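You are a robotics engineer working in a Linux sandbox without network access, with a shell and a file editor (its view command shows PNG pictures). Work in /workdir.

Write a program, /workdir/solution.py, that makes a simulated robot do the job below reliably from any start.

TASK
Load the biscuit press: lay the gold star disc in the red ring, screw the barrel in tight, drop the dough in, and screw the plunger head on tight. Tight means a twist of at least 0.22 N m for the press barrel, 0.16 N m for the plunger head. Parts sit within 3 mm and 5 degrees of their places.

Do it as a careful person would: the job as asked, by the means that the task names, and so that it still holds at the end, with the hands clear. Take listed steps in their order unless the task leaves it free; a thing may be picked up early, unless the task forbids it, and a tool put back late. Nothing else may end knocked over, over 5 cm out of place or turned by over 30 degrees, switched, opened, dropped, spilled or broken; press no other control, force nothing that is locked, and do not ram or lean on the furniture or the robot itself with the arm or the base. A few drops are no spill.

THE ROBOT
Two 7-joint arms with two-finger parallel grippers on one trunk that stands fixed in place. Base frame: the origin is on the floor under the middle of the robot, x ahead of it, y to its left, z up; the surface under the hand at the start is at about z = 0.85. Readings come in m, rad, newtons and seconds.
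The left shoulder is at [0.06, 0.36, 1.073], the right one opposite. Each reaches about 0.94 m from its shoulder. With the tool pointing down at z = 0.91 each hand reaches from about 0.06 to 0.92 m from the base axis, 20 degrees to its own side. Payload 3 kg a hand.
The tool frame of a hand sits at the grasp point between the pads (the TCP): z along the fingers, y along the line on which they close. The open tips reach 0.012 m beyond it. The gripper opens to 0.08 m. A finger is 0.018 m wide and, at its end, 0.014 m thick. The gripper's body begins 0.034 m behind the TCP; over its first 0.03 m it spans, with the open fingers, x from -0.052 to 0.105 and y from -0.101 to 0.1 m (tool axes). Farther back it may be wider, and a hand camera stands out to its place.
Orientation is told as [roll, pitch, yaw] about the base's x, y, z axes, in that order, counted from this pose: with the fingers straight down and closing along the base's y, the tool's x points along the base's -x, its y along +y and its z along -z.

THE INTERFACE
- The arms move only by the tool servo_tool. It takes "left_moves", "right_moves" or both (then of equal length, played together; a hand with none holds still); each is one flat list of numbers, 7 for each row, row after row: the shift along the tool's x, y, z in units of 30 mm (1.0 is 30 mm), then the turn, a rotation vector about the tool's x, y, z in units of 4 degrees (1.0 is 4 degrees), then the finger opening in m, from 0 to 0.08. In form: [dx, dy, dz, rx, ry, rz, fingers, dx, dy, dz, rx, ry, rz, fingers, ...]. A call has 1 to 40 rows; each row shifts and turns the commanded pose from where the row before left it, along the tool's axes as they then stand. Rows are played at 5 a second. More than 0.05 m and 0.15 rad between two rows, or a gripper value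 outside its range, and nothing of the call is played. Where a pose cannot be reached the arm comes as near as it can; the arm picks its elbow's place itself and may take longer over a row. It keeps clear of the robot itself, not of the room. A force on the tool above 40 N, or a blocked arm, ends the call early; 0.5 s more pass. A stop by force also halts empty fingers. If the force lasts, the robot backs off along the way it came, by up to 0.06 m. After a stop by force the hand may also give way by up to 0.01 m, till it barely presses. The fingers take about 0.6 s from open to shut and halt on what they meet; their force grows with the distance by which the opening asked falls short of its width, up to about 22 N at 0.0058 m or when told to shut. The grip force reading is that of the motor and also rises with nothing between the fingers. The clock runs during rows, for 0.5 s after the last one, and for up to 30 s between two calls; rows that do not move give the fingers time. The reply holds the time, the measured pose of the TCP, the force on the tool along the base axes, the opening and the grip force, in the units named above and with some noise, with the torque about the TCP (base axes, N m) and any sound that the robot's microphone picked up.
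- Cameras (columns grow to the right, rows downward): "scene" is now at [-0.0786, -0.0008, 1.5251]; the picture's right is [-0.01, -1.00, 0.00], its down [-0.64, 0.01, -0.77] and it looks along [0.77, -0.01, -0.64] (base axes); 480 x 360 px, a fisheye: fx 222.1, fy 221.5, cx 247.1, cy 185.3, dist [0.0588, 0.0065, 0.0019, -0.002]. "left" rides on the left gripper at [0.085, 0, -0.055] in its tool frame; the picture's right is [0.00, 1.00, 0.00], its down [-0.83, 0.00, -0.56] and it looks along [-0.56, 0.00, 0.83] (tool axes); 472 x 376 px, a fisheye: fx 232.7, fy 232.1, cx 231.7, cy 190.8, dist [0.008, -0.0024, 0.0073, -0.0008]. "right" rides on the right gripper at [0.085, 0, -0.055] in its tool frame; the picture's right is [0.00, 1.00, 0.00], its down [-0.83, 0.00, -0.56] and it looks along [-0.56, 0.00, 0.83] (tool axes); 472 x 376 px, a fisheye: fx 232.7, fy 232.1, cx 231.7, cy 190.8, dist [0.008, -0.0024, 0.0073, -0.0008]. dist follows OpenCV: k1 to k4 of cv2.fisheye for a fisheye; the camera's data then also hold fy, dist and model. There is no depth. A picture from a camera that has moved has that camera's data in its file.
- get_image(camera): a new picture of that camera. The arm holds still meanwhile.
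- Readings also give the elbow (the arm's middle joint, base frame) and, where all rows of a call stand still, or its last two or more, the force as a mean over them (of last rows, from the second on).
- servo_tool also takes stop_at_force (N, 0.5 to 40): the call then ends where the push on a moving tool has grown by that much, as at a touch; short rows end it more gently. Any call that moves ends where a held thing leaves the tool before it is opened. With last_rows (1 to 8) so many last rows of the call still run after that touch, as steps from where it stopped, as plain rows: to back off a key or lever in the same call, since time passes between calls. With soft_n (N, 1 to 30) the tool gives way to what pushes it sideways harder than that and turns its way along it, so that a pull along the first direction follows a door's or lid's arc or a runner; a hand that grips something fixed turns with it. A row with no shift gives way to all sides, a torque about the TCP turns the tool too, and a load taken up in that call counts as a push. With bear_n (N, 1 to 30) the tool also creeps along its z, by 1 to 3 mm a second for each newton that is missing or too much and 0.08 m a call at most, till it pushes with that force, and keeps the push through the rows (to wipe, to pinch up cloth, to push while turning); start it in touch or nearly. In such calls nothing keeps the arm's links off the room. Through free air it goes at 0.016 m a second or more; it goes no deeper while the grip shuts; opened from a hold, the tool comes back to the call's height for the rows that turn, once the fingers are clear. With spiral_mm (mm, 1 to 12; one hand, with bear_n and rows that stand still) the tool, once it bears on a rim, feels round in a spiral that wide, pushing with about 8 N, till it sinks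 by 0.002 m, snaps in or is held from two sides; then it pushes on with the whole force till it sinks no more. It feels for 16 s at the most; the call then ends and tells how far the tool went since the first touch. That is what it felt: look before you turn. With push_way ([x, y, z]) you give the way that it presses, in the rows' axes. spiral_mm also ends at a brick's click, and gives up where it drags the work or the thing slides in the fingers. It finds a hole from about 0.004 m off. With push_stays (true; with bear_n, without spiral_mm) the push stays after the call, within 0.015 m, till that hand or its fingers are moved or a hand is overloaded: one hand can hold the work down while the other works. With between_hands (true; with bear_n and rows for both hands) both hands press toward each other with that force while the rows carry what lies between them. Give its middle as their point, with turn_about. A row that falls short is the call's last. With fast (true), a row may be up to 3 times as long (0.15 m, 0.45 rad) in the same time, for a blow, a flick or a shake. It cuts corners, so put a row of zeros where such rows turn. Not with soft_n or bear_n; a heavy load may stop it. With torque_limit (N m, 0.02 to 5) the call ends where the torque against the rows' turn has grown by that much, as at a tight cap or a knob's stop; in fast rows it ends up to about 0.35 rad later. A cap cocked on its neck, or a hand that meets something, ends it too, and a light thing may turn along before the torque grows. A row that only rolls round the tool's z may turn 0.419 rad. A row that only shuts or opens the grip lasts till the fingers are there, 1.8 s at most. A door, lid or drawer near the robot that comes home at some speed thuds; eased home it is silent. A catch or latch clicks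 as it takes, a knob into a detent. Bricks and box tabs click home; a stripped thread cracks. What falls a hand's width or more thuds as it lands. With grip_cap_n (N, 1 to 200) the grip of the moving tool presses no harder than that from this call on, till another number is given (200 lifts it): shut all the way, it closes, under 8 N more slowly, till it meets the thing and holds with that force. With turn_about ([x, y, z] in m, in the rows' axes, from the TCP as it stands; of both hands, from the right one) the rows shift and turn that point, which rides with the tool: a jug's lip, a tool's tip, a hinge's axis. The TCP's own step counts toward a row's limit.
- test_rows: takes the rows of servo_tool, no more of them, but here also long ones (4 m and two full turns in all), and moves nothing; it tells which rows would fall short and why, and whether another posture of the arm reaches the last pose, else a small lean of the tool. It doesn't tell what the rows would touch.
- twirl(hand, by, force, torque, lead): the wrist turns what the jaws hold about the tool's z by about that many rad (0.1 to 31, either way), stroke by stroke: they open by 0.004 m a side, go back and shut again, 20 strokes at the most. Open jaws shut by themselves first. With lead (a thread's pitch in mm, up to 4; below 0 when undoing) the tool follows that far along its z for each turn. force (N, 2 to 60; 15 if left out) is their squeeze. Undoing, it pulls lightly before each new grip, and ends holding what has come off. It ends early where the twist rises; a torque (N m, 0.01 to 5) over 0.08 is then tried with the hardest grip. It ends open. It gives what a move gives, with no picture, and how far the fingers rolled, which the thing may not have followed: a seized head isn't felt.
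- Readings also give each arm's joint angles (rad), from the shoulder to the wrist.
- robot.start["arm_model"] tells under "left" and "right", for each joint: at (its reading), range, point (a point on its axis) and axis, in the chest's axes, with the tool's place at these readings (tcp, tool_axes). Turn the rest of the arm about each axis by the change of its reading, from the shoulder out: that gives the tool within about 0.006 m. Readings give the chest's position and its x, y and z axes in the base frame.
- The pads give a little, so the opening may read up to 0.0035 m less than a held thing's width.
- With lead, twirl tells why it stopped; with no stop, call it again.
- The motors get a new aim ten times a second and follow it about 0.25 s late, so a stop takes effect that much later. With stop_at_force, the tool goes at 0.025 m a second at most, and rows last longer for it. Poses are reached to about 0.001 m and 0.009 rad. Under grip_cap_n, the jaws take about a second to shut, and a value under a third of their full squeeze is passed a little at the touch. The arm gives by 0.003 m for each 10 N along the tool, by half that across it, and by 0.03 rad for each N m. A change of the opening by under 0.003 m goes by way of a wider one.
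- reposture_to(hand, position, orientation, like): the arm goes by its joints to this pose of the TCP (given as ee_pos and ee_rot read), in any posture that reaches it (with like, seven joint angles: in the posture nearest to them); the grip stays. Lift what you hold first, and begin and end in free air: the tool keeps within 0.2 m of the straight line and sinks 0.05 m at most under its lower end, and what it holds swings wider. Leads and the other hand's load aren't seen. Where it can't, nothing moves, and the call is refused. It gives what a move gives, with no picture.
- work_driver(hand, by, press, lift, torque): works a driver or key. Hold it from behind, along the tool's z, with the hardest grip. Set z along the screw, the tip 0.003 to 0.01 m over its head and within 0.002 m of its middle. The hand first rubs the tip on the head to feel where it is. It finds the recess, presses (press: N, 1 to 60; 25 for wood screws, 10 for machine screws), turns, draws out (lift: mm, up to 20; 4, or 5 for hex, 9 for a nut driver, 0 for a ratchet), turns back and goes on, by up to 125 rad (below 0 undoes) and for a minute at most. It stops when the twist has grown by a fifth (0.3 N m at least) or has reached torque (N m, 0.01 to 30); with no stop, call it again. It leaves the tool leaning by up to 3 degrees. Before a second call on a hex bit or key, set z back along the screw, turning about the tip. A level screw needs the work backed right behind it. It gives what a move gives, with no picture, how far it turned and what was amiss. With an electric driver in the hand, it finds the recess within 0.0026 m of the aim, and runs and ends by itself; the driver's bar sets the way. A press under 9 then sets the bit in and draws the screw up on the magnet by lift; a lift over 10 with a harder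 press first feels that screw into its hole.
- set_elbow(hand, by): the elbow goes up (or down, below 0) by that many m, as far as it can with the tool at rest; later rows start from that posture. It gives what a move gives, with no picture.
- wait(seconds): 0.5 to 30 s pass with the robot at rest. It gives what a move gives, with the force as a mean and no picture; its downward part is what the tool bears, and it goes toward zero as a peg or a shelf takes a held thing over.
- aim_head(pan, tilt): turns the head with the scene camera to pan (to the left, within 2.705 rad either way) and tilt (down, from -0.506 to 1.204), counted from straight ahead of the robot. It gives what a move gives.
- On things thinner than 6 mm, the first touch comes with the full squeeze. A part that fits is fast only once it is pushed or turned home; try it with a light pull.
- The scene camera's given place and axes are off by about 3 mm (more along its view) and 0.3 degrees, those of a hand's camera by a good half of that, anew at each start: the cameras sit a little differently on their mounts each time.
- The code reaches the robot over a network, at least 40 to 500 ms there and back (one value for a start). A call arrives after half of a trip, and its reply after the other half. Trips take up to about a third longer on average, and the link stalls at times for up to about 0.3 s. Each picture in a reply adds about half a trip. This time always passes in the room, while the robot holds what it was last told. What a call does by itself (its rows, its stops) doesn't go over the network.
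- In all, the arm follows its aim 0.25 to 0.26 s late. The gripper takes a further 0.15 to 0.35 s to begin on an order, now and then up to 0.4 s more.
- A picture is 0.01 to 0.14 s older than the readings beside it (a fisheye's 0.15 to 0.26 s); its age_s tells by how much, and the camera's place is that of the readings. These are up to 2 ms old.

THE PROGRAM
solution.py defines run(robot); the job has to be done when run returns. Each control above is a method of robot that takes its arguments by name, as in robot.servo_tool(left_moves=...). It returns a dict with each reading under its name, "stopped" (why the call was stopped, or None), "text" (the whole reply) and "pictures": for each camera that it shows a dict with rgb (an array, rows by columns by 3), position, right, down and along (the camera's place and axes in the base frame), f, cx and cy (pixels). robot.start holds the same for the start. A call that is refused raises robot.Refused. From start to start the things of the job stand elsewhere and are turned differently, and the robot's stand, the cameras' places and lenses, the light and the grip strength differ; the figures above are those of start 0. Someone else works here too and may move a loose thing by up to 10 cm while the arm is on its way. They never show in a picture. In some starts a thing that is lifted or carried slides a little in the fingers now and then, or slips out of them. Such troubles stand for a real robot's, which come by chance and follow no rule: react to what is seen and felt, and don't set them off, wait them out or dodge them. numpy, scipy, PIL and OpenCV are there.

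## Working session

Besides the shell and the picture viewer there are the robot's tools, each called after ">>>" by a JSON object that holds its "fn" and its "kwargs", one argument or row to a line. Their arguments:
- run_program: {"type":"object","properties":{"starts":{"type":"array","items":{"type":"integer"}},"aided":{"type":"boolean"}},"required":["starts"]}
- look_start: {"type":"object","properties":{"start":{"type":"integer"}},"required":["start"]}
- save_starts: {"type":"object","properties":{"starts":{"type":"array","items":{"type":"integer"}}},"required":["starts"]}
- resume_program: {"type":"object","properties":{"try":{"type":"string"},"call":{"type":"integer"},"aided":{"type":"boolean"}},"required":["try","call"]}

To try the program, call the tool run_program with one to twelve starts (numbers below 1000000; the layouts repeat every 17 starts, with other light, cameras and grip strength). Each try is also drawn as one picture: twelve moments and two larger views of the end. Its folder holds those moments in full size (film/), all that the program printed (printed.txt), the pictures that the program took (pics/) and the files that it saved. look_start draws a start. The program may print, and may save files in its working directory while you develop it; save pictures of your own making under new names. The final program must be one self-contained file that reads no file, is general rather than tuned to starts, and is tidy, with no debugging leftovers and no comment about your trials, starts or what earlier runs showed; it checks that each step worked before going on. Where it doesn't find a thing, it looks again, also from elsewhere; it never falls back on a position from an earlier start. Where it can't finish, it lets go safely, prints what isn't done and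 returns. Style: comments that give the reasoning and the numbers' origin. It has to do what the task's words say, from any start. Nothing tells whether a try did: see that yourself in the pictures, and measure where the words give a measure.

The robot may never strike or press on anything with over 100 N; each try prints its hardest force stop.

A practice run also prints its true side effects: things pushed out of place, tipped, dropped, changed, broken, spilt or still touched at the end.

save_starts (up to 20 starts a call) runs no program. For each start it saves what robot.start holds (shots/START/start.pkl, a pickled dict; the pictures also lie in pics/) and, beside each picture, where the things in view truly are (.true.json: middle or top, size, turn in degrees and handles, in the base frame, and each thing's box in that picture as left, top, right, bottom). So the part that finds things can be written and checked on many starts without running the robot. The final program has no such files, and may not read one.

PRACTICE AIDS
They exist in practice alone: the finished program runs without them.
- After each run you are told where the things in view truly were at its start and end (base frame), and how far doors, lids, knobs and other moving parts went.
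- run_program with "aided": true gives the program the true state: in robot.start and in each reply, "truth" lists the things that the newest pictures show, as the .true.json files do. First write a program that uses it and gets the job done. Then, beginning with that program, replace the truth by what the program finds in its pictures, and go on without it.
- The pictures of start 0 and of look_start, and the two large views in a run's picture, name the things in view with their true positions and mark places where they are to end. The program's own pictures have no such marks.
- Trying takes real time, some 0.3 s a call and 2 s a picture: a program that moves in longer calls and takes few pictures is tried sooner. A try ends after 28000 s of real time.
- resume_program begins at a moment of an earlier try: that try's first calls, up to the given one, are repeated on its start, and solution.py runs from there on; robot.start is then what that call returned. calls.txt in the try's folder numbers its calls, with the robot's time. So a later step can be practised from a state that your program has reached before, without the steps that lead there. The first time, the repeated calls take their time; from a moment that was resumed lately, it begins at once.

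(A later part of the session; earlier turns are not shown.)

```bash
cd /workdir; ls; cat dev/build.sh; wc -l src/*.py; cat src/a_base.py
```

```text
dev
pics
runs
shots
solution.py
src
start0
#!/bin/bash
# build.sh            -> final;   build.sh wrap [extra.py ...] -> with dev snippets
cd /workdir; cat src/a_base.py src/b_vision.py src/b2_scene.py src/c_motion.py src/d_job.py > solution.py
for f in "$@"; do cat dev/$f.py >> solution.py; done
python -m py_compile solution.py && rm -rf __pycache__ && wc -l solution.py
  162 src/a_base.py
  162 src/b2_scene.py
  422 src/b_vision.py
  187 src/c_motion.py
  615 src/d_job.py
 1548 total
"""Load a biscuit press: disc into the ring, barrel in, dough in, plunger head on.

The hand cameras find the parts by fitting models of them, made of tubes, to the edges in the
pictures. One hand works at a time. The press stays on the table, whose friction takes up the
twist while the hand bears down on the part that it screws in. Whenever a check fails, the table
is surveyed afresh and the work goes on from what is then seen.

A hand's pose is [x, y, z, roll, pitch, yaw], with the yaw counted on past half a turn, because
the wrist has ends. A part's place is a 4 x 4 frame at the middle of its foot, z up its axis.
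"""
from collections import namedtuple
from functools import partial
from itertools import product

import cv2
import numpy as np
from scipy import ndimage
from scipy.spatial.transform import Rotation

UP = np.array([0.0, 0.0, 1.0])
HEADINGS = np.radians(np.arange(0, 360, 7.5))

# From the robot's description.
DOWN = np.diag([-1.0, 1.0, -1.0])   # the tool's axes with the fingers straight down
TABLE_Z = 0.85
TIP = 0.012                         # the fingertips reach this far beyond the TCP
PALM = 0.034                        # the gripper's body begins this far behind it
OPEN = 0.08

# The parts' sizes in m, measured on the parts.
RADIUS = {"ring": 0.033, "disc": 0.0275, "barrel": 0.0275, "dough": 0.021, "head": 0.033}
HEIGHT = {"ring": 0.027, "disc": 0.003, "barrel": 0.110, "dough": 0.070, "head": 0.105}

# Their looks, as tubes that end a little short where an edge is rounded or chamfered. A tube's
# edges are sought in the picture channel that it names; one without a channel only hides things.
GREY, RED, YELLOW = range(3)
Tube = namedtuple("Tube", "start end radius bore channel")
SHAPES = {
    "ring": [Tube((0, 0, 0.001), (0, 0, 0.0275), 0.0327, 0.0295, RED)],
    "disc": [Tube((0, 0, 0.0005), (0, 0, 0.0033), 0.0271, 0, YELLOW)],
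    "barrel": [Tube((0, 0, 0.0015), (0, 0, 0.110), 0.0276, 0.0251, GREY),
               Tube((0, 0, 0.060), (0, 0, 0.089), 0.029, 0, GREY)],           # fluted grip
    "dough": [Tube((0, 0, 0.003), (0, 0, 0.0675), 0.0208, 0, YELLOW)],
    "head": [Tube((0, 0, 0.0012), (0, 0, 0.018), 0.0325, 0, RED),             # cap
             Tube((0, 0, 0.020), (0, 0, 0.091), 0.004, 0, None),              # rod
             Tube((-0.029, 0, 0.099), (0.029, 0, 0.099), 0.0065, 0, RED)],    # handle
}
# The disc stand, round the star disc's post: the other two discs, and its board, 0.01 m thick.
STAND = [Tube((-0.072, 0, 0.022), (-0.072, 0, 0.025), 0.0275, 0, None),
         Tube((0.072, 0, 0.022), (0.072, 0, 0.025), 0.0275, 0, None),
         Tube((-0.09, 0, -0.022), (0.09, 0, -0.022), 0.032, 0, None)]
# How a fallen part lies: its foot's height and its tilt. The head rests on its cap and handle.
LYING = {"barrel": (0.028, np.pi / 2), "dough": (0.021, np.pi / 2), "head": (0.0364, 1.873)}

POST_TOP = TABLE_Z + 0.022          # where a disc lies on the stand
LEDGE = TABLE_Z + 0.012             # where it lies in the ring
CLUTTER_TOP = TABLE_Z + 0.062       # the mixing bowl, the tallest thing near that is no part

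# Both threads are right-handed. They meet with the upper part 3 mm inside the lower one, and are
# home after three turns.
BASE = {"disc": "ring", "barrel": "ring", "dough": "barrel", "head": "barrel"}
LEAD_IN = 0.003
PITCH = 0.003
HOME = {"barrel": LEDGE + 0.003, "head": LEDGE + 0.101}     # the height of the foot when tight


class Trouble(Exception):
    """A step went wrong in a way that a fresh look and a new attempt may mend."""


def best(options):
    """Of tuples that begin with a mark, the one with the highest."""
    return max(options, key=lambda option: option[0])


def unit(vectors):
    return vectors / (np.linalg.norm(vectors, axis=-1, keepdims=True) + 1e-12)


def wrap(angle, period=2 * np.pi):
    return (angle + period / 2) % period - period / 2


def turn(rotvec):
    return Rotation.from_rotvec(rotvec).as_matrix()


def frame(origin, axes=np.eye(3)):
    matrix = np.eye(4)
    matrix[:3, :3], matrix[:3, 3] = axes, origin
    return matrix


def transform(matrix, points):
    return np.asarray(points) @ matrix[:3, :3].T + matrix[:3, 3]


def tool_frame(pose):
    return frame(pose[:3], Rotation.from_euler("xyz", pose[3:]).as_matrix() @ DOWN)


def make_pose(xy, z, yaw, pitch=0.0):
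    return np.array([xy[0], xy[1], z, 0.0, pitch, yaw])


def raised(pose, z):
    return np.r_[pose[:2], z, pose[3:]]


def shifted(pose, offset):
    return np.r_[pose[:3] + offset, pose[3:]]


def standing(xy, z=TABLE_Z, yaw=0.0):
    return frame([xy[0], xy[1], z], turn(yaw * UP))


def lying(name, xy, yaw):
    """The place of a fallen part with its middle over xy, its top towards yaw and its x level."""
    height, angle = LYING[name]
    axes = Rotation.from_euler("ZYZ", [yaw, angle, np.pi / 2]).as_matrix()
    return frame(np.r_[xy - axes[:2, 2] * HEIGHT[name] / 2, TABLE_Z + height], axes)


def heading(vector):
    return np.arctan2(vector[1], vector[0])


def tilt(place):
    return np.arccos(np.clip(place[2, 2], -1, 1))


def fallen(place):
    return tilt(place) > np.pi / 4


def apart(place, other):
    """The distance between two places, seen from above."""
    return np.linalg.norm((place - other)[:2, 3])


def circle(name, angles):
    """Points round a part's foot, in its own frame."""
    return RADIUS[name] * np.column_stack([np.cos(angles), np.sin(angles), 0 * angles])


def tubes_at(shape, place):
    """The tubes of a shape in the base frame."""
    return [tube._replace(start=transform(place, tube.start), end=transform(place, tube.end))
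            for tube in shape]


def top_of(tube):
    level = np.linalg.norm(unit(tube.end - tube.start)[:2])
    return max(tube.start[2], tube.end[2]) + tube.radius * level


def distance_aside(points, tube):
    """How far points lie beside a tube, seen from above."""
    axis, offsets = (tube.end - tube.start)[:2], points[..., :2] - tube.start[:2]
    along = np.clip(offsets @ axis / (axis @ axis + 1e-12), 0, 1)
    return np.linalg.norm(offsets - along[..., None] * axis, axis=-1) - tube.radius
```

```bash
cd /workdir; cat src/b_vision.py
```

```text
# ---------------------------------------------------------------------------------------------
# Pictures

class View:
    """A picture from a hand camera, with what is needed to find points of the room in it."""

    def __init__(self, picture, tool, opening, mount):
        """tool: the hand's frame; mount: the camera's true frame within its given one."""
        axes = np.column_stack([unit(np.array(picture[key])) for key in ("right", "down", "along")])
        self.given = frame(picture["position"], axes)
        self.camera = self.given @ mount
        self.focal = np.array([picture["f"], picture["fy"]])
        self.centre = np.array([picture["cx"], picture["cy"]])
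        self.dist = picture["dist"]
        self.tool = tool
        # Each finger, a little stouter than it is: the pad, and the link out to the body.
        self.fingers = []
        for side in (-1, 1):
            pad, knuckle = side * (opening / 2 + 0.008), side * (opening / 2 + 0.022)
            finger = [Tube((0, pad, TIP), (0, pad, -0.012), 0.012, 0, None),
                      Tube((0, pad, -0.005), (0, knuckle, -0.04), 0.013, 0, None)]
            self.fingers += tubes_at(finger, tool)
        # The gripper's grey body fills the bottom of every picture and so gives the colour
        # cast; the picture's median gives the exposure.
        rgb = cv2.GaussianBlur(picture["rgb"].astype(np.float32), (0, 0), 0.8)
        rows, columns = rgb.shape[:2]
        body = np.median(rgb[-12:-2, columns // 3:-columns // 3].reshape(-1, 3), axis=0) + 1
        rgb *= body[1] / body
        rgb /= np.median(rgb[:2 * rows // 3, columns // 5:-columns // 5, 1]) + 1
        red, green, blue = cv2.split(rgb)
        self.rgb = rgb
        self.channels = {GREY: (red + green + blue) / 3, RED: red - green, YELLOW: green - blue}
        self.hue = np.log((rgb[..., :2] + 0.045) / (rgb[..., 1:] + 0.045))

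    @property
    def eye(self):
        return self.camera[:3, 3]

    def project(self, points):
        """Pixels of points of the room, by OpenCV's fisheye model."""
        local = (points - self.eye) @ self.camera[:3, :3]
        off_axis = np.hypot(local[..., 0], local[..., 1]) + 1e-12
        angle = np.arctan2(off_axis, local[..., 2])
        bent = angle * np.polyval([*self.dist[::-1], 1.0], angle ** 2)
        return self.centre + self.focal * local[..., :2] * (bent / off_axis)[..., None]

    def shows(self, points, pixels):
        """Which points lie in the lens's image circle (1.02 rad) and clear of the hand's body."""
        rows, columns = self.rgb.shape[:2]
        inside = ((pixels > 4) & (pixels < [columns - 5, rows - 5])).all(axis=-1)
        inside &= np.linalg.norm((pixels - self.centre) / self.focal, axis=-1) < 1.02
        rays = (points - self.eye) @ self.tool[:3, :3]
        return inside & (rays[..., 2] > -0.40 * rays[..., 0])

    def likeness(self, colour):
        """A picture of how like a colour of COLOURS each pixel is, from 0 to 1."""
        hue, spread = COLOURS[colour]
        return np.exp(-0.5 * (((self.hue - hue) / spread) ** 4).sum(axis=-1)).astype(np.float32)


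# log(red / green) and log(green / blue) of the parts, and how far these may stray: as far as the
# nearest other colours allow (the wooden stand, the orange disc, the olive floor).
COLOURS = {"red": ((0.85, 0.03), (0.45, 0.17)),
           "gold": ((0.24, 0.88), (0.14, 0.27)),
           "tan": ((0.125, 0.38), (0.06, 0.11)),
           "wood": ((0.40, 0.45), (0.22, 0.17))}


def sample(image, pixels):
    pixels = pixels.astype(np.float32)
    return cv2.remap(image, pixels[..., 0], pixels[..., 1], cv2.INTER_LINEAR,
                     borderMode=cv2.BORDER_REPLICATE)


def hidden(points, eye, tubes, margin):
    """Which points lie behind the wall of one of the tubes, thickened by the margin."""
    behind = np.zeros(points.shape[:-1], bool)
    for tube in tubes:
        length = np.linalg.norm(tube.end - tube.start)
        axis = (tube.end - tube.start) / length
        offset, ray = points - tube.start, eye - points
        height, climb = offset @ axis, ray @ axis + 1e-12
        # The stretch of the ray between the tube's two ends, and its distances from the axis.
        first, last = np.clip(np.sort([(-margin - height) / climb,
                                       (length + margin - height) / climb], axis=0), 0, 1)
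        offset, ray = offset - height[..., None] * axis, ray - climb[..., None] * axis
        nearest = np.clip(-(offset * ray).sum(-1) / ((ray * ray).sum(-1) + 1e-12), first, last)
        out = [np.linalg.norm(offset + t[..., None] * ray, axis=-1) for t in (nearest, first, last)]
        behind |= ((last > first) & (out[0] < tube.radius + margin)
                   & (np.maximum(out[1], out[2]) > tube.bore - margin))
    return behind


# ---------------------------------------------------------------------------------------------
# Fitting parts to edges

Outline = namedtuple("Outline", "points tangents outwards channel")


def outlines(tube, eye):
    """The edges that a tube shows to an eye: its silhouette and, on the steel one, its bore."""
    length = np.linalg.norm(tube.end - tube.start)
    axis = (tube.end - tube.start) / length
    height = (eye - tube.start) @ axis
    aside = eye - tube.start - height * axis
    toward = unit(aside + 1e-9)
    across = np.cross(axis, toward)
    grazing = np.arccos(min(1.0, tube.radius / (np.linalg.norm(aside) + 1e-9)))
    angles = np.linspace(-np.pi, np.pi, int(2 * np.pi * tube.radius / 0.003), endpoint=False)
    radial = np.outer(np.cos(angles), toward) + np.outer(np.sin(angles), across)
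    around = np.cross(axis, radial)
    pieces, found = [], []
    for centre, face_seen in ((tube.start, height < 0), (tube.end, height > length)):
        # An end's circle is silhouette where just one of its face and the wall is seen.
        edge = (np.abs(angles) < grazing) != face_seen
        pieces.append((centre + tube.radius * radial[edge], around[edge], radial[edge]))
        if face_seen and tube.channel == GREY and tube.bore:
            found.append(Outline(centre + tube.bore * radial, around, radial, GREY))
    steps = np.arange(0.003, length - 0.002, 0.004)
    for angle in (-grazing, grazing) if grazing > 0 else ():
        out = np.cos(angle) * toward + np.sin(angle) * across
        line = tube.start + tube.radius * out + np.outer(steps, axis)
        pieces.append((line, np.tile(axis, (len(steps), 1)), np.tile(out, (len(steps), 1))))
    silhouette = [np.vstack(column) for column in zip(*pieces)]
    # Steel takes the colour of what it mirrors, so any change counts at its silhouette.
    return found + [Outline(*silhouette, None if tube.channel == GREY else tube.channel)]


def seek_edges(view, outline, reach):
    """Searches across an outline for the picture's edges, as far as reach (m) or 2 pixels.

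    Gives for each point the edge's offset (pixels), its strength (1 is a clear edge), and the
    gradient of that offset for a shift of the point in the room.
    """
    points = outline.points
    pixels = view.project(points)
    slopes = np.stack([view.project(points + 1e-4 * e) - pixels for e in np.eye(3)], -1) / 1e-4
    along = np.einsum("nij,nj->ni", slopes, outline.tangents)
    normals = unit(along[:, ::-1] * [1, -1])
    gradients = np.einsum("ni,nij->nj", normals, slopes)
    sign = np.where((gradients * outline.outwards).sum(-1) < 0, -1.0, 1.0)[:, None]
    normals, gradients = normals * sign, gradients * sign
    span = np.maximum(2.0, reach * np.linalg.norm(gradients, axis=1))[:, None]
    steps = 0.5 * np.arange(-int(2 * span.max()) - 3, int(2 * span.max()) + 4)
    spots = pixels[:, None] + steps[None, :, None] * normals[:, None]
    if outline.channel is None:
        line = sample(view.rgb, spots)
        rise = np.linalg.norm(line[:, 4:] - line[:, :-4], axis=-1) / np.sqrt(3)
    else:
        # Outwards a part's colour falls, while the barrel's dark bore gives way to its rim.
        line = sample(view.channels[outline.channel], spots)
        rise = (line[:, 4:] - line[:, :-4]) * (1 if outline.channel == GREY else -1)
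    steps = steps[2:-2]
    crests = (rise[:, 1:-1] >= rise[:, :-2]) & (rise[:, 1:-1] >= rise[:, 2:])
    nearness = np.clip(1.2 - (steps[1:-1] / span) ** 2, 0, 1)
    merit = crests * np.sqrt(np.maximum(rise[:, 1:-1], 0)) * nearness
    chosen, rows = merit.argmax(axis=1) + 1, np.arange(len(points))
    before, top, after = (rise[rows, chosen + k] for k in (-1, 0, 1))
    offsets = steps[chosen] + 0.25 * (after - before) / np.maximum(2 * top - before - after, 1e-6)
    strengths = np.where(merit.max(axis=1) > 0, top / 0.10, 0)
    return np.clip(offsets, -span[:, 0] - 1, span[:, 0] + 1), strengths, gradients


def measure(view, tubes, screens, reach):
    """Seeks every edge of the tubes that the view shows, with the screens standing in the way.

    Gives the points, their offsets, clearness (0 to 1), weights and gradients, and the share of
    the edges that is in sight.
    """
    columns, total = [(np.zeros((0, 3)), *np.zeros((3, 0)), np.zeros((0, 3)))], 0
    for tube in (tube for tube in tubes if tube.channel is not None):
        others = [other for other in tubes + screens + view.fingers if other is not tube]
        for outline in outlines(tube, view.eye):
            total += len(outline.points)
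            seen = view.shows(outline.points, view.project(outline.points))
            seen &= ~hidden(outline.points, view.eye, others, 0.0007)
            if seen.any():
                outline = Outline(*(column[seen] for column in outline[:3]), outline.channel)
                offsets, strengths, gradients = seek_edges(view, outline, reach)
                weights = np.full(len(offsets), 0.25 if outline.channel is None else 1.0)
                columns.append((outline.points, offsets, np.clip(strengths, 0, 1) ** 2, weights,
                                gradients))
    columns = [np.concatenate(column) for column in zip(*columns)]
    return *columns, len(columns[0]) / total


Fit = namedtuple("Fit", "shift support in_sight mount")


def fit(views, tubes, screens, about, spread, reach=0.008, mount_spread=np.zeros(6)):
    """Shifts and turns tubes as one body till their edges lie on those in the pictures.

    spread is how far they may be off, in m and rad along and about the axes of the frame about.
    With a mount_spread the camera's seat on the hand is solved for too. The support is the
    share of the edges in sight that the pictures confirm.
    """
    scale = np.r_[spread, mount_spread]
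    cameras = [view.camera for view in views]
    solution = np.zeros(12)

    def motion(six):
        return frame(six[:3], turn(six[3:]))

    def levers(points, gradients, origin):
        torque = np.cross(points - origin[:3, 3], gradients)
        return np.hstack([gradients @ origin[:3, :3], torque @ origin[:3, :3]])

    for width in (reach, reach, reach / 2, 0.002, 0.001):
        moved = about @ motion(solution[:6])
        shift = moved @ np.linalg.inv(about)
        rows, in_sight = [], 0.0
        for view, camera in zip(views, cameras):
            view.camera = camera @ motion(solution[6:])
            points, offsets, clear, weights, gradients, share = measure(
                view, tubes_at(tubes, shift), screens, width)
            jacobian = np.hstack([levers(points, gradients, moved),
                                  -levers(points, gradients, view.camera)])
            rows.append((jacobian, offsets, clear, weights, np.linalg.norm(gradients, axis=1)))
            in_sight = max(in_sight, share)
            view.camera = camera
        jacobian, offsets, clear, weights, pixels_per_m = map(np.concatenate, zip(*rows))
        # Reweighted least squares, in units of the spreads. Edges are good to about a pixel.
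        wanted, jacobian = offsets + jacobian @ solution, jacobian * scale
        misses, tolerance = offsets, np.maximum(0.8, 0.4 * width * pixels_per_m)
        for _ in range(5):
            trust = clear * weights / (1 + (misses / tolerance) ** 2)
            scaled = np.linalg.solve((jacobian.T * trust) @ jacobian + np.eye(12),
                                     (jacobian.T * trust) @ wanted)
            misses = wanted - jacobian @ scaled
        solution = scaled * scale
    confirmed = clear * (np.abs(misses) < np.maximum(1.0, 0.001 * pixels_per_m))
    return Fit(about @ motion(solution[:6]) @ np.linalg.inv(about),
               confirmed @ weights / (weights.sum() + 1e-9), in_sight, motion(solution[6:]))


# ---------------------------------------------------------------------------------------------
# Searching the table

# The cells of the table that either hand can reach.
CELL = 0.002
GRID = np.stack(np.meshgrid(np.arange(0.34, 1.0, CELL), np.arange(-0.56, 0.56, CELL),
                            indexing="ij"), axis=-1)


def band(inner, outer):
    return lambda x, y: (inner <= np.hypot(x, y)) & (np.hypot(x, y) <= outer)


def bar(centre, length, width):
    return lambda x, y: (np.abs(x - centre) <= length / 2) & (np.abs(y) <= width / 2)


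# Level slices through a part, standing and fallen: height, shape and weight. The part's colour
# must fill those of positive weight and be missing from the others.
COLOUR = {"ring": "red", "head": "red", "dough": "tan", "disc": "gold"}
STANDING_SLICES = {
    "ring": [(0.026, band(0.028, 0.033), 0.6), (0.008, band(0.025, 0.032), 0.4),
             (0.027, band(0.037, 0.043), -0.5)],
    "head": [(0.018, band(0.010, 0.030), 0.5), (0.099, band(0, 0.006), 0.5),
             (0.018, band(0.037, 0.043), -0.3)],
    "dough": [(0.066, band(0, 0.018), 0.6), (0.015, band(0, 0.018), 0.4),
              (0.070, band(0.025, 0.031), -0.8)],
    "disc": [(0.003, band(0.014, 0.025), 1.0), (0.003, band(0.030, 0.036), -0.8)],
}
FALLEN_SLICES = {
    "head": [(0.008, bar(0.044, 0.008, 0.054), 0.5), (0.060, bar(-0.033, 0.010, 0.032), 0.5),
             (0.010, bar(0.016, 0.024, 0.060), -0.3)],
    "dough": [(0.021, bar(0, 0.062, 0.034), 1.0)],
}


def cells_at(z):
    return np.dstack([GRID, np.full(GRID.shape[:2], z)])


def overhead(view, image, z):
    """An image laid out on GRID at the height z, and which cells of it the view shows."""
    points = cells_at(z)
    pixels = view.project(points)
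    return sample(image, pixels), view.shows(points, pixels)


def mean_over(layer, shape, yaw=0.0):
    """For each cell, a layer's mean over a shape round it, turned by the yaw."""
    x, y = CELL * np.mgrid[-35:36, -35:36]
    kernel = shape(x * np.cos(yaw) + y * np.sin(yaw), y * np.cos(yaw) - x * np.sin(yaw))
    return cv2.filter2D(layer.astype(np.float32), -1, kernel / kernel.sum())


def colour_scores(view, name, slices, foot, yaws):
    """For each yaw and cell, how well the part's colour fits the slices (about 1 at best)."""
    likeness, scores = view.likeness(COLOUR[name]), 0.0
    for height, shape, weight in slices:
        layer, shown = overhead(view, likeness, foot + height)
        layer = np.where(shown, layer, weight < 0)
        scores += weight * np.stack([mean_over(layer, shape, yaw) for yaw in yaws])
    return scores


def standing_barrel_score(view, foot):
    """The barrel is grey on grey: only its rim stands out, lighter than the bore all round."""
    layer, shown = overhead(view, view.channels[GREY], foot + HEIGHT["barrel"])
    score = 0.0
    for angle in HEADINGS[::2]:
        way = np.array([np.cos(angle), np.sin(angle)]) / CELL
        bore, rim, beyond = (np.roll(layer, np.round(-radius * way).astype(int), (0, 1))
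                             for radius in (0.0215, 0.0265, 0.032))
        score += (np.clip((rim - bore) / 0.12, -1, 1)
                  + 0.5 * np.clip((rim - beyond) / 0.12, -0.3, 1)) / 36
    return score * (mean_over(shown, band(0, 0.032)) > 0.99)


def fallen_barrel_score(view, yaw):
    """A fallen barrel shows edges along both sides and across both ends, but few in between."""
    radius, length, grey = RADIUS["barrel"], HEIGHT["barrel"], view.channels[GREY]
    axis = np.array([np.cos(yaw), np.sin(yaw), 0.0])
    middles = cells_at(TABLE_Z + radius)[::2, ::2]

    def edge(outwards, across):
        points = middles + radius * outwards
        before, after = (view.project(points + step * across) for step in (-0.003, 0.003))
        contrast = np.minimum(np.abs(sample(grey, before) - sample(grey, after)) / 0.15, 1)
        return cv2.resize(contrast * view.shows(points, before), GRID.shape[1::-1])

    side = unit(np.cross(axis, view.eye - middles))
    sides = np.sqrt(edge(side, side) * edge(-side, side))
    hoops = np.mean([edge(turn(angle * axis) @ UP, axis) for angle in (-0.9, 0, 0.9)], axis=0)
    foot, top = (mean_over(hoops, bar(end * length / 2, 0.004, 0.004), yaw) for end in (-1, 1))
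    return (0.8 * mean_over(sides, bar(0, length, 0.004), yaw) + 0.5 * np.sqrt(np.abs(foot * top))
            - 0.8 * mean_over(hoops, bar(0, 0.7 * length, 0.004), yaw))


def upside_down(views, place):
    """Whether the barrel's ends are swapped: its lower half is plain, and its upper one banded."""
    banding = 0.0
    for view in views:
        facing = heading(transform(np.linalg.inv(place), view.eye))
        rim = circle("barrel", facing + np.linspace(-0.9, 0.9, 25))
        wall = transform(place, rim + np.linspace(0.015, 0.095, 41)[:, None, None] * UP)
        pixels = view.project(wall)
        grey = sample(view.channels[GREY], pixels)
        change = (np.abs(grey[2:] - grey[:-2]) * view.shows(wall, pixels)[1:-1]).mean(axis=1)
        banding += change[20:].sum() - change[:19].sum()
    return banding < 0


def peaks(scores):
    """Where the scores of the views peak: the four best as (score, yaw's index, xy).

    Only the two best views count, since the part may be hidden in the others. A score of 0.6
    still lets it pass with a third of it in glare or shadow.
    """
    by_yaw = np.sort(scores, axis=0)[-2:].mean(axis=0)
    score = by_yaw.max(axis=0)
    cells = np.argwhere((score == ndimage.maximum_filter(score, size=15)) & (score > 0.6))
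    return sorted(((score[i, j], by_yaw[:, i, j].argmax(), GRID[i, j]) for i, j in cells),
                  key=lambda peak: -peak[0])[:4]


def standing_guesses(views, name, feet):
    """Places where a part may stand at one of these heights, each with its score."""
    for foot in feet:
        scores = [[standing_barrel_score(view, foot)] if name == "barrel" else
                  colour_scores(view, name, STANDING_SLICES[name], foot, [0.0]) for view in views]
        for score, _, xy in peaks(scores):
            yaw = 0.0
            if name == "head":
                yaw = bar_heading(views, "red", np.r_[xy, foot + 0.099],
                                  np.arange(0.008, 0.028, 0.004), [0])
            yield score, standing(xy, foot, yaw)
    if name == "ring":      # With the disc in it, it shows more gold than red.
        for score, place in standing_guesses(views, "disc", [LEDGE]):
            yield score, standing(place[:2, 3])


def fallen_guesses(views, name):
    """Places where a part may lie, each with its score. Only the head's ends differ in outline."""
    yaws = HEADINGS[::2] if name == "head" else HEADINGS[HEADINGS < np.pi]
    scores = [[fallen_barrel_score(view, yaw) for yaw in yaws] if name == "barrel" else
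              colour_scores(view, name, FALLEN_SLICES[name], TABLE_Z, yaws) for view in views]
    for score, index, xy in peaks(scores):
        yield score, lying(name, xy, yaws[index])


def bar_heading(views, colour, point, lengths, widths):
    """The heading along which a bar of a colour runs through a point."""
    headings = np.radians(np.arange(0, 180, 3))
    along, across = (v.ravel() for v in np.meshgrid(np.r_[lengths, -lengths], widths))
    offsets = np.column_stack([along, across, 0 * along])
    points = np.stack([transform(standing(point, point[2], yaw), offsets) for yaw in headings])
    votes = sum(sample(view.likeness(colour), view.project(points)).mean(axis=1) for view in views)
    return headings[ndimage.gaussian_filter1d(votes, 1.5, mode="wrap").argmax()]


def free_table(views, tubes):
    """For each cell, the distance to the table's edge or to anything on it but the tubes.

    Bare steel is smooth and colourless. Its gleams lie elsewhere in each view, so a cell counts
    as taken only where half of the views that show it agree.
    """
    taken = shown_by = 0
    table = cells_at(TABLE_Z)[::2, ::2]
    for view in views:
        grey = np.log(view.channels[GREY] + 0.3)
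        edges = np.hypot(cv2.Sobel(grey, -1, 1, 0), cv2.Sobel(grey, -1, 0, 1)) / 8 > 0.022
        coloured = view.hue[..., 1] > 0.12
        busy, shown = overhead(view, (edges | coloured).astype(np.float32), TABLE_Z)
        covered = hidden(table, view.eye, tubes + view.fingers, 0.008)
        shown &= ~covered.repeat(2, 0).repeat(2, 1)[:shown.shape[0], :shown.shape[1]]
        taken += shown & ndimage.binary_dilation(shown & (busy > 0.5), iterations=2)
        shown_by += shown
    free = 2 * taken < shown_by
    for tube in tubes:
        free |= distance_aside(GRID, tube) < 0.014
    # Specks under 3 cm across are stains or shadows; smooth islands are the insides of things.
    blobs, _ = ndimage.label(~free)
    free |= np.bincount(blobs.ravel())[blobs] < 250
    islands, _ = ndimage.label(free)
    free = islands == np.bincount(islands[free]).argmax()
    return CELL * ndimage.distance_transform_edt(np.pad(free, 1))[1:-1, 1:-1]
```

```bash
cd /workdir; cat src/b2_scene.py
```

```text
# ---------------------------------------------------------------------------------------------
# What is known of the table

class Scene:
    """Where the parts are, as far as the pictures have told."""

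    def __init__(self):
        self.places = {}        # the parts that are in the open
        self.inside = set()     # the disc and the dough, once they are in the press
        self.stand = []         # the disc stand with the other two discs, as tubes
        self.free = None        # for each cell of GRID, the bare table round it

    def tubes(self, names):
        return [tube for name in names for tube in tubes_at(SHAPES[name], self.places[name])]

    def tubes_except(self, names):
        return self.tubes(name for name in self.places if name not in names) + self.stand

    def on_press(self, name):
        """Whether a part is in or on its base. Side by side they would be 4 cm apart or more."""
        if name in self.inside:
            return True
        if name not in self.places or BASE[name] not in self.places:
            return False
        return apart(self.places[name], self.places[BASE[name]]) < 0.015

    def press(self):
        return ["ring"] + [name for name in HOME if self.on_press(name)]

    def line_up(self, name, xy, foot, turned=0.0):
        """Notes where a part on the press now is, and with it the parts under it."""
        self.places[name] = standing(xy, foot, heading(self.places[name][:, 0]) + turned)
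        if name != "ring":
            self.line_up(BASE[name], xy, HOME.get(BASE[name], TABLE_Z))

    def depth_in_clutter(self, points, margin):
        """How far points hang below the clutter's top, or 0 if they are the margin beside it."""
        cells = (points[:, :2] - GRID[0, 0]) / CELL
        room = ndimage.map_coordinates(self.free, cells.T, order=0)
        return np.maximum(CLUTTER_TOP - points[:, 2], 0) * (room < margin)

    # Checks on one picture

    def follow(self, view, names):
        """Brings the place of parts that stand together up to date; tells if they are there.

        What stands on the table can only have slid; anything else may be higher, lower or aslant.
        """
        place = self.places[names[0]]
        loose = abs(place[2, 3] - TABLE_Z) > 1e-6 or names == ["disc"]
        spread = [0.005, 0.005, 0.003 * loose, 0.03 * loose, 0.03 * loose,
                  0.1 * ("head" in names or fallen(place))]
        found = fit([view], self.tubes(names), self.tubes_except(names), frame(place[:3, 3]),
                    spread)
        # A fallen barrel shows no light rim, and its sides mirror the table.
        if found.support < (0.3 if fallen(place) else 0.45) or found.in_sight < 0.1:
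            return False
        for name in names:
            self.places[name] = found.shift @ self.places[name]
        return True

    def gone(self, view):
        """The tall parts and the ring that should be in plain sight, and aren't."""
        missing = []
        for name in sorted(set(self.places) - {"disc"}):
            found = fit([view], self.tubes([name]), self.tubes_except([name]), self.places[name],
                        [0.003, 0.003, 0, 0, 0, 0])
            if found.in_sight > 0.5 and found.support < 0.3:
                missing.append(name)
        return missing

    def disc_lies_flat(self, view):
        """Whether a close view shows the disc on the ring's ledge, where it has 2 mm of play."""
        flat = standing(self.places["ring"][:2, 3], LEDGE)
        found = fit([view], tubes_at(SHAPES["disc"], flat), self.tubes(["ring"]), flat,
                    [0.002, 0.002, 0.0005, 0, 0, 0], reach=0.004)
        return found.support > 0.8 and apart(found.shift @ flat, flat) < 0.0035

    def hanging_disc(self, view):
        """The place of a disc that has one edge on the ring's rim, if the view shows such a one.

        With its other edge in the ledge's hole, it is 5 mm off the axis and tilts by 0.4 rad.
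        """
        hanging = frame((0.005, 0, 0.021), turn((0, -0.4, 0)))
        guesses = [(1.0, standing(self.places["ring"][:2, 3], yaw=yaw) @ hanging)
                   for yaw in HEADINGS[::4]]
        merit, place = self.best_guess([view], "disc", guesses)
        return place if merit > 0.6 else None

    def star_is_covered(self, view):
        """From straight above, the star's hole shows the grey table, unless dough lies on it."""
        across = np.linspace(-0.002, 0.002, 5)
        hole = transform(self.places["barrel"], [[(x, y, 0) for x in across] for y in across])
        (_, tan), (_, stray) = COLOURS["tan"]
        return np.median(sample(view.hue, view.project(hole))[..., 1]) > tan - 1.2 * stray

    # Surveying

    def best_guess(self, views, name, guesses):
        """The guess that the edges bear out best, as its merit (1 at best) and the fitted place."""
        options = [(0.0, None)]
        for score, place in guesses:
            if name != "disc" and any(apart(other, place) < 0.03 for other in self.places.values()):
                continue
            aslant = 0.05 * (name == "disc" or fallen(place))
            spread = [0.006, 0.006, 0.004, aslant, aslant, 0.2 * (name == "head" or fallen(place))]
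            found = fit(views, tubes_at(SHAPES[name], place), self.tubes(self.places),
                        frame(transform(place, HEIGHT[name] / 2 * UP)), spread)
            options.append((score * found.support, found.shift @ place))
        return best(options)

    def search(self, views, name, feet):
        """Notes where a part stands at about one of these heights, or else where it lies.

        A merit of 0.25 is half of the score borne out by half of the edges; twice that is sure.
        """
        merit, place = self.best_guess(views, name, standing_guesses(views, name, feet))
        if merit < 0.5 and name in LYING:
            lies = self.best_guess(views, name, fallen_guesses(views, name))
            merit, place = best([(merit, place), lies])
        if merit < 0.25:
            return
        # A part that is clearly higher than the table stands on something. But the ring is found
        # before the cameras' seats are known, and then heights may be off by twice as much.
        if abs(place[2, 3] - TABLE_Z) < 0.004 * (1 + (name == "ring")) and name != "disc":
            place[2, 3] = TABLE_Z
        if name == "barrel" and fallen(place) and upside_down(views, place):
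            place = place @ frame(HEIGHT[name] * UP, np.diag([1, -1, -1]))
        self.places[name] = place

    def survey(self, views):
        """Finds all parts afresh, from the top of the press down; gives those that are missing."""
        places = self.places = {}

        def on_top(name):
            place = places.get(name)
            return place is not None and not fallen(place) and place[2, 3] > HOME[name] - 0.004

        self.search(views, "head", [TABLE_Z, HOME["head"] + 0.005])
        if on_top("head"):
            places["barrel"] = standing(places["head"][:2, 3], HOME["barrel"])
        else:
            self.search(views, "barrel", [TABLE_Z, HOME["barrel"] + 0.005])
        if on_top("barrel"):
            places["ring"] = standing(places["barrel"][:2, 3])
            self.inside.add("disc")
        else:
            self.inside.clear()
            self.search(views, "ring", [TABLE_Z])
            self.search(views, "disc", [POST_TOP, LEDGE, TABLE_Z])
        if "dough" not in self.inside:
            self.search(views, "dough", [TABLE_Z])
        if "disc" in places and not self.on_press("disc"):
            post = places["disc"][:3, 3]
            if abs(post[2] - POST_TOP) < 0.005:
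                yaw = bar_heading(views, "wood", post - 0.01 * UP, np.arange(0.03, 0.1, 0.005),
                                  np.arange(-0.028, 0.03, 0.008))
                self.stand = tubes_at(STAND, standing(post, TABLE_Z, yaw))
        self.free = free_table(views, self.tubes(set(places) - {"disc"}))
        return [name for name in SHAPES if name not in places and name not in self.inside]
```

```bash
cd /workdir; cat src/c_motion.py
```

```text
# ---------------------------------------------------------------------------------------------
# Moving an arm

WRIST_RANGE = np.array([-3.3, 1.8])     # of the last joint, about 0.3 rad short of its ends


class Arm:
    """One arm with its gripper and camera.

    Moves count from the measured pose, so each one also takes out what the one before missed.
    """

    def __init__(self, robot, side, readings):
        self.robot, self.side, self.readings = robot, side, readings
        self.sign = 1 if side == "left" else -1
        self.shoulder = np.add(readings["chest position"], [0.06, 0.36 * self.sign, 0])
        # Ahead of its own shoulder and 0.3 m over the table, it is out of the other hand's way.
        self.parking = make_pose((0.45, 0.40 * self.sign), 1.17, 0.0)
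        self.first_posture = self.read("joint angles")
        self.jaws = OPEN
        self.mount = None       # the camera's true seat, once it has been measured

    def read(self, name):
        return np.array(self.readings[f"{self.side}_{name}"])

    @property
    def pose(self):
        """With the fingers down, the last joint's angle is about the yaw less the bearing."""
        pose = np.r_[self.read("ee_pos"), self.read("ee_rot")]
        rough = self.bearing(pose) + self.sign * self.read("joint angles")[6]
        pose[5] = rough + wrap(pose[5] - rough)
        return pose

    @property
    def tool(self):
        return tool_frame(self.pose)

    def bearing(self, point):
        return heading(point[:2] - self.shoulder[:2])

    def yaw_range(self, point):
        """The yaws that the wrist allows over a point."""
        return np.sort(self.bearing(point) + self.sign * WRIST_RANGE)

    def yaws_at(self, point):
        return np.arange(*self.yaw_range(point), np.radians(10))

    def turn_in_hand(self):
        """How far the wrist can still turn clockwise."""
        return self.sign * self.read("joint angles")[6] - min(self.sign * WRIST_RANGE)

    def slack(self, pose):
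        """How much farther the arm could stretch at a pose, with a centimetre kept in hand.

        By the arm's model the wrist lies 0.21 m behind the TCP and 0.088 m off the tool's axis,
        and at most 0.717 m from the shoulder.
        """
        x, y, z = transform(np.linalg.inv(tool_frame(pose)), self.shoulder)
        return 0.707 - np.hypot(np.hypot(x, y) - 0.088, z + 0.21)

    def within_reach(self, pose):
        """The pose, drawn in towards the shoulder if it lies too far out."""
        inwards = np.r_[unit(self.shoulder[:2] - pose[:2]), 0]
        return shifted(pose, inwards * 1.2 * max(0.0, 0.005 - self.slack(pose)))

    def move(self, *poses, step=0.04, swing=0.13, rest=2, **options):
        """Goes straight from pose to pose, then rests; tells why it was stopped, if it was.

        step and swing are a row's length in m and rad. Two rows of rest outlast both the arm's
        lag and a picture's age.
        """
        path = [self.pose]
        for goal in poses:
            change = goal - path[-1]
            count = max(np.linalg.norm(change[:3]) / step, np.linalg.norm(change[3:]) / swing)
            path += list(np.linspace(path[-1], goal, int(np.ceil(count)) + 1)[1:])
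        frames = [tool_frame(pose) for pose in path + path[-1:] * rest]
        rows = []
        for here, there in zip(frames, frames[1:]):
            shift = np.linalg.inv(here) @ there
            twist = Rotation.from_matrix(shift[:3, :3]).as_rotvec()
            rows.append([*shift[:3, 3] / 0.03, *twist / np.radians(4), self.jaws])
        for first in range(0, len(rows), 40):
            moves = {f"{self.side}_moves": np.ravel(rows[first:first + 40]).tolist()}
            self.readings.update(self.robot.servo_tool(**moves, **options))
            if self.readings["stopped"]:
                return self.readings["stopped"]
        return None

    def go(self, *poses, **options):
        """A move that has to run to its end and arrive."""
        stopped = self.move(*poses, **options)
        if stopped or np.linalg.norm((self.pose - poses[-1])[:3]) > 0.02:
            raise Trouble(f"the {self.side} hand didn't get there ({stopped or 'fell short'})")

    def settle(self, pose, within):
        """Goes to a pose nearby, again and again till the arm's sag is taken out."""
        for _ in range(4):
            error = np.abs(self.pose - pose)
            if np.hypot(*error[:2]) < within and error[2] < 0.002 and error[3:].max() < 0.02:
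                break
            self.go(pose, step=0.015, rest=1)

    def feel_down(self, pose, force=3.0):
        """Lowers the hand slowly towards a pose; tells whether something stopped it."""
        return self.move(pose, step=0.004, stop_at_force=force) is not None

    def twist(self, angle, press, swing, limit):
        """Turns the hand clockwise as it bears down; tells whether the twist rose to the limit."""
        stopped = self.move(self.pose - [0, 0, 0, 0, 0, angle], swing=swing, rest=0, bear_n=press,
                            torque_limit=limit)
        return "torque grew" in (stopped or "")

    def ease_off(self):
        """Takes the push off, so that the hand doesn't spring forward when the jaws open."""
        self.move(rest=4, bear_n=1)

    def reset_elbow(self):
        """The elbow wanders as the hand goes about, which eats into the wrist's range."""
        if abs(self.read("joint angles")[2] - self.first_posture[2]) > 0.3:
            self.readings.update(self.robot.reposture_to(
                hand=self.side, position=self.read("ee_pos").tolist(),
                orientation=self.read("ee_rot").tolist(), like=self.first_posture.tolist()))

    def set_jaws(self, opening):
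        self.jaws = min(opening, OPEN)
        self.move(rest=1)

    def look(self):
        picture = self.robot.get_image(camera=self.side)["pictures"][self.side]
        mount = np.eye(4) if self.mount is None else self.mount
        return View(picture, self.tool, self.read("gripper_width"), mount)


# ---------------------------------------------------------------------------------------------
# Keeping the hand clear of things

# Points on the hand's underside, in the tool's axes: the palm, the wrist, the camera, and the
# arm's last joints, which may stand out to any side. The head's handle can't pass between points
# that are 1 cm apart.
BODY = np.array(
    [(x, y, -PALM) for x in np.linspace(-0.03, 0.03, 7) for y in np.linspace(-0.104, 0.104, 21)]
    + [(-0.055, y, z) for y in np.linspace(-0.03, 0.03, 7) for z in (-0.044, -0.08, -0.12)]
    + [(x, y, -0.049) for x in np.linspace(0.05, 0.111, 7) for y in np.linspace(-0.022, 0.022, 5)]
    + [(0.14 * np.cos(angle), 0.14 * np.sin(angle), -0.21) for angle in HEADINGS[::3]])


def finger_points(opening):
    return np.array([(x, side * (opening / 2 + out), z) for x in (-0.009, 0.009) for side in (-1, 1)
                     for out, z in ((0, TIP), (0.016, TIP), (0.025, -0.02))])


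def hand_points(opening):
    return np.vstack([finger_points(opening), BODY])


def clearance(points, tubes):
    """The room left to points that come straight down to their places among the tubes.

    Heights are known better than places, so room above a thing counts double.
    """
    gaps = [np.maximum(distance_aside(points, tube), 2 * (points[:, 2] - top_of(tube))).min()
            for tube in tubes]
    return min(gaps, default=np.inf)


def passing_height(start, goal, points, tubes):
    """The lowest height of the TCP at which points of the tool pass 2 cm over all on the way."""
    path = np.vstack([transform(tool_frame(raised(pose, 0)), points)
                      for pose in np.linspace(start, goal, 40)])
    z = CLUTTER_TOP + 0.01 - path[:, 2].min()
    for tube in tubes:
        near = path[distance_aside(path, tube) < 0.025]
        z = max(z, top_of(tube) + 0.02 - near[:, 2].min(initial=1.0))
    return z


def pose_holding(grip, foot, yaw):
    """The hand's pose that holds a part upright, with its foot at a point.

    grip is the part's place in the tool's frame.
    """
    x, y, z = DOWN @ grip[:3, 2]
    pose = np.array([0, 0, 0, np.arctan2(y, z), -np.arcsin(x), yaw])
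    return shifted(pose, foot - transform(tool_frame(pose), grip[:3, 3]))
```

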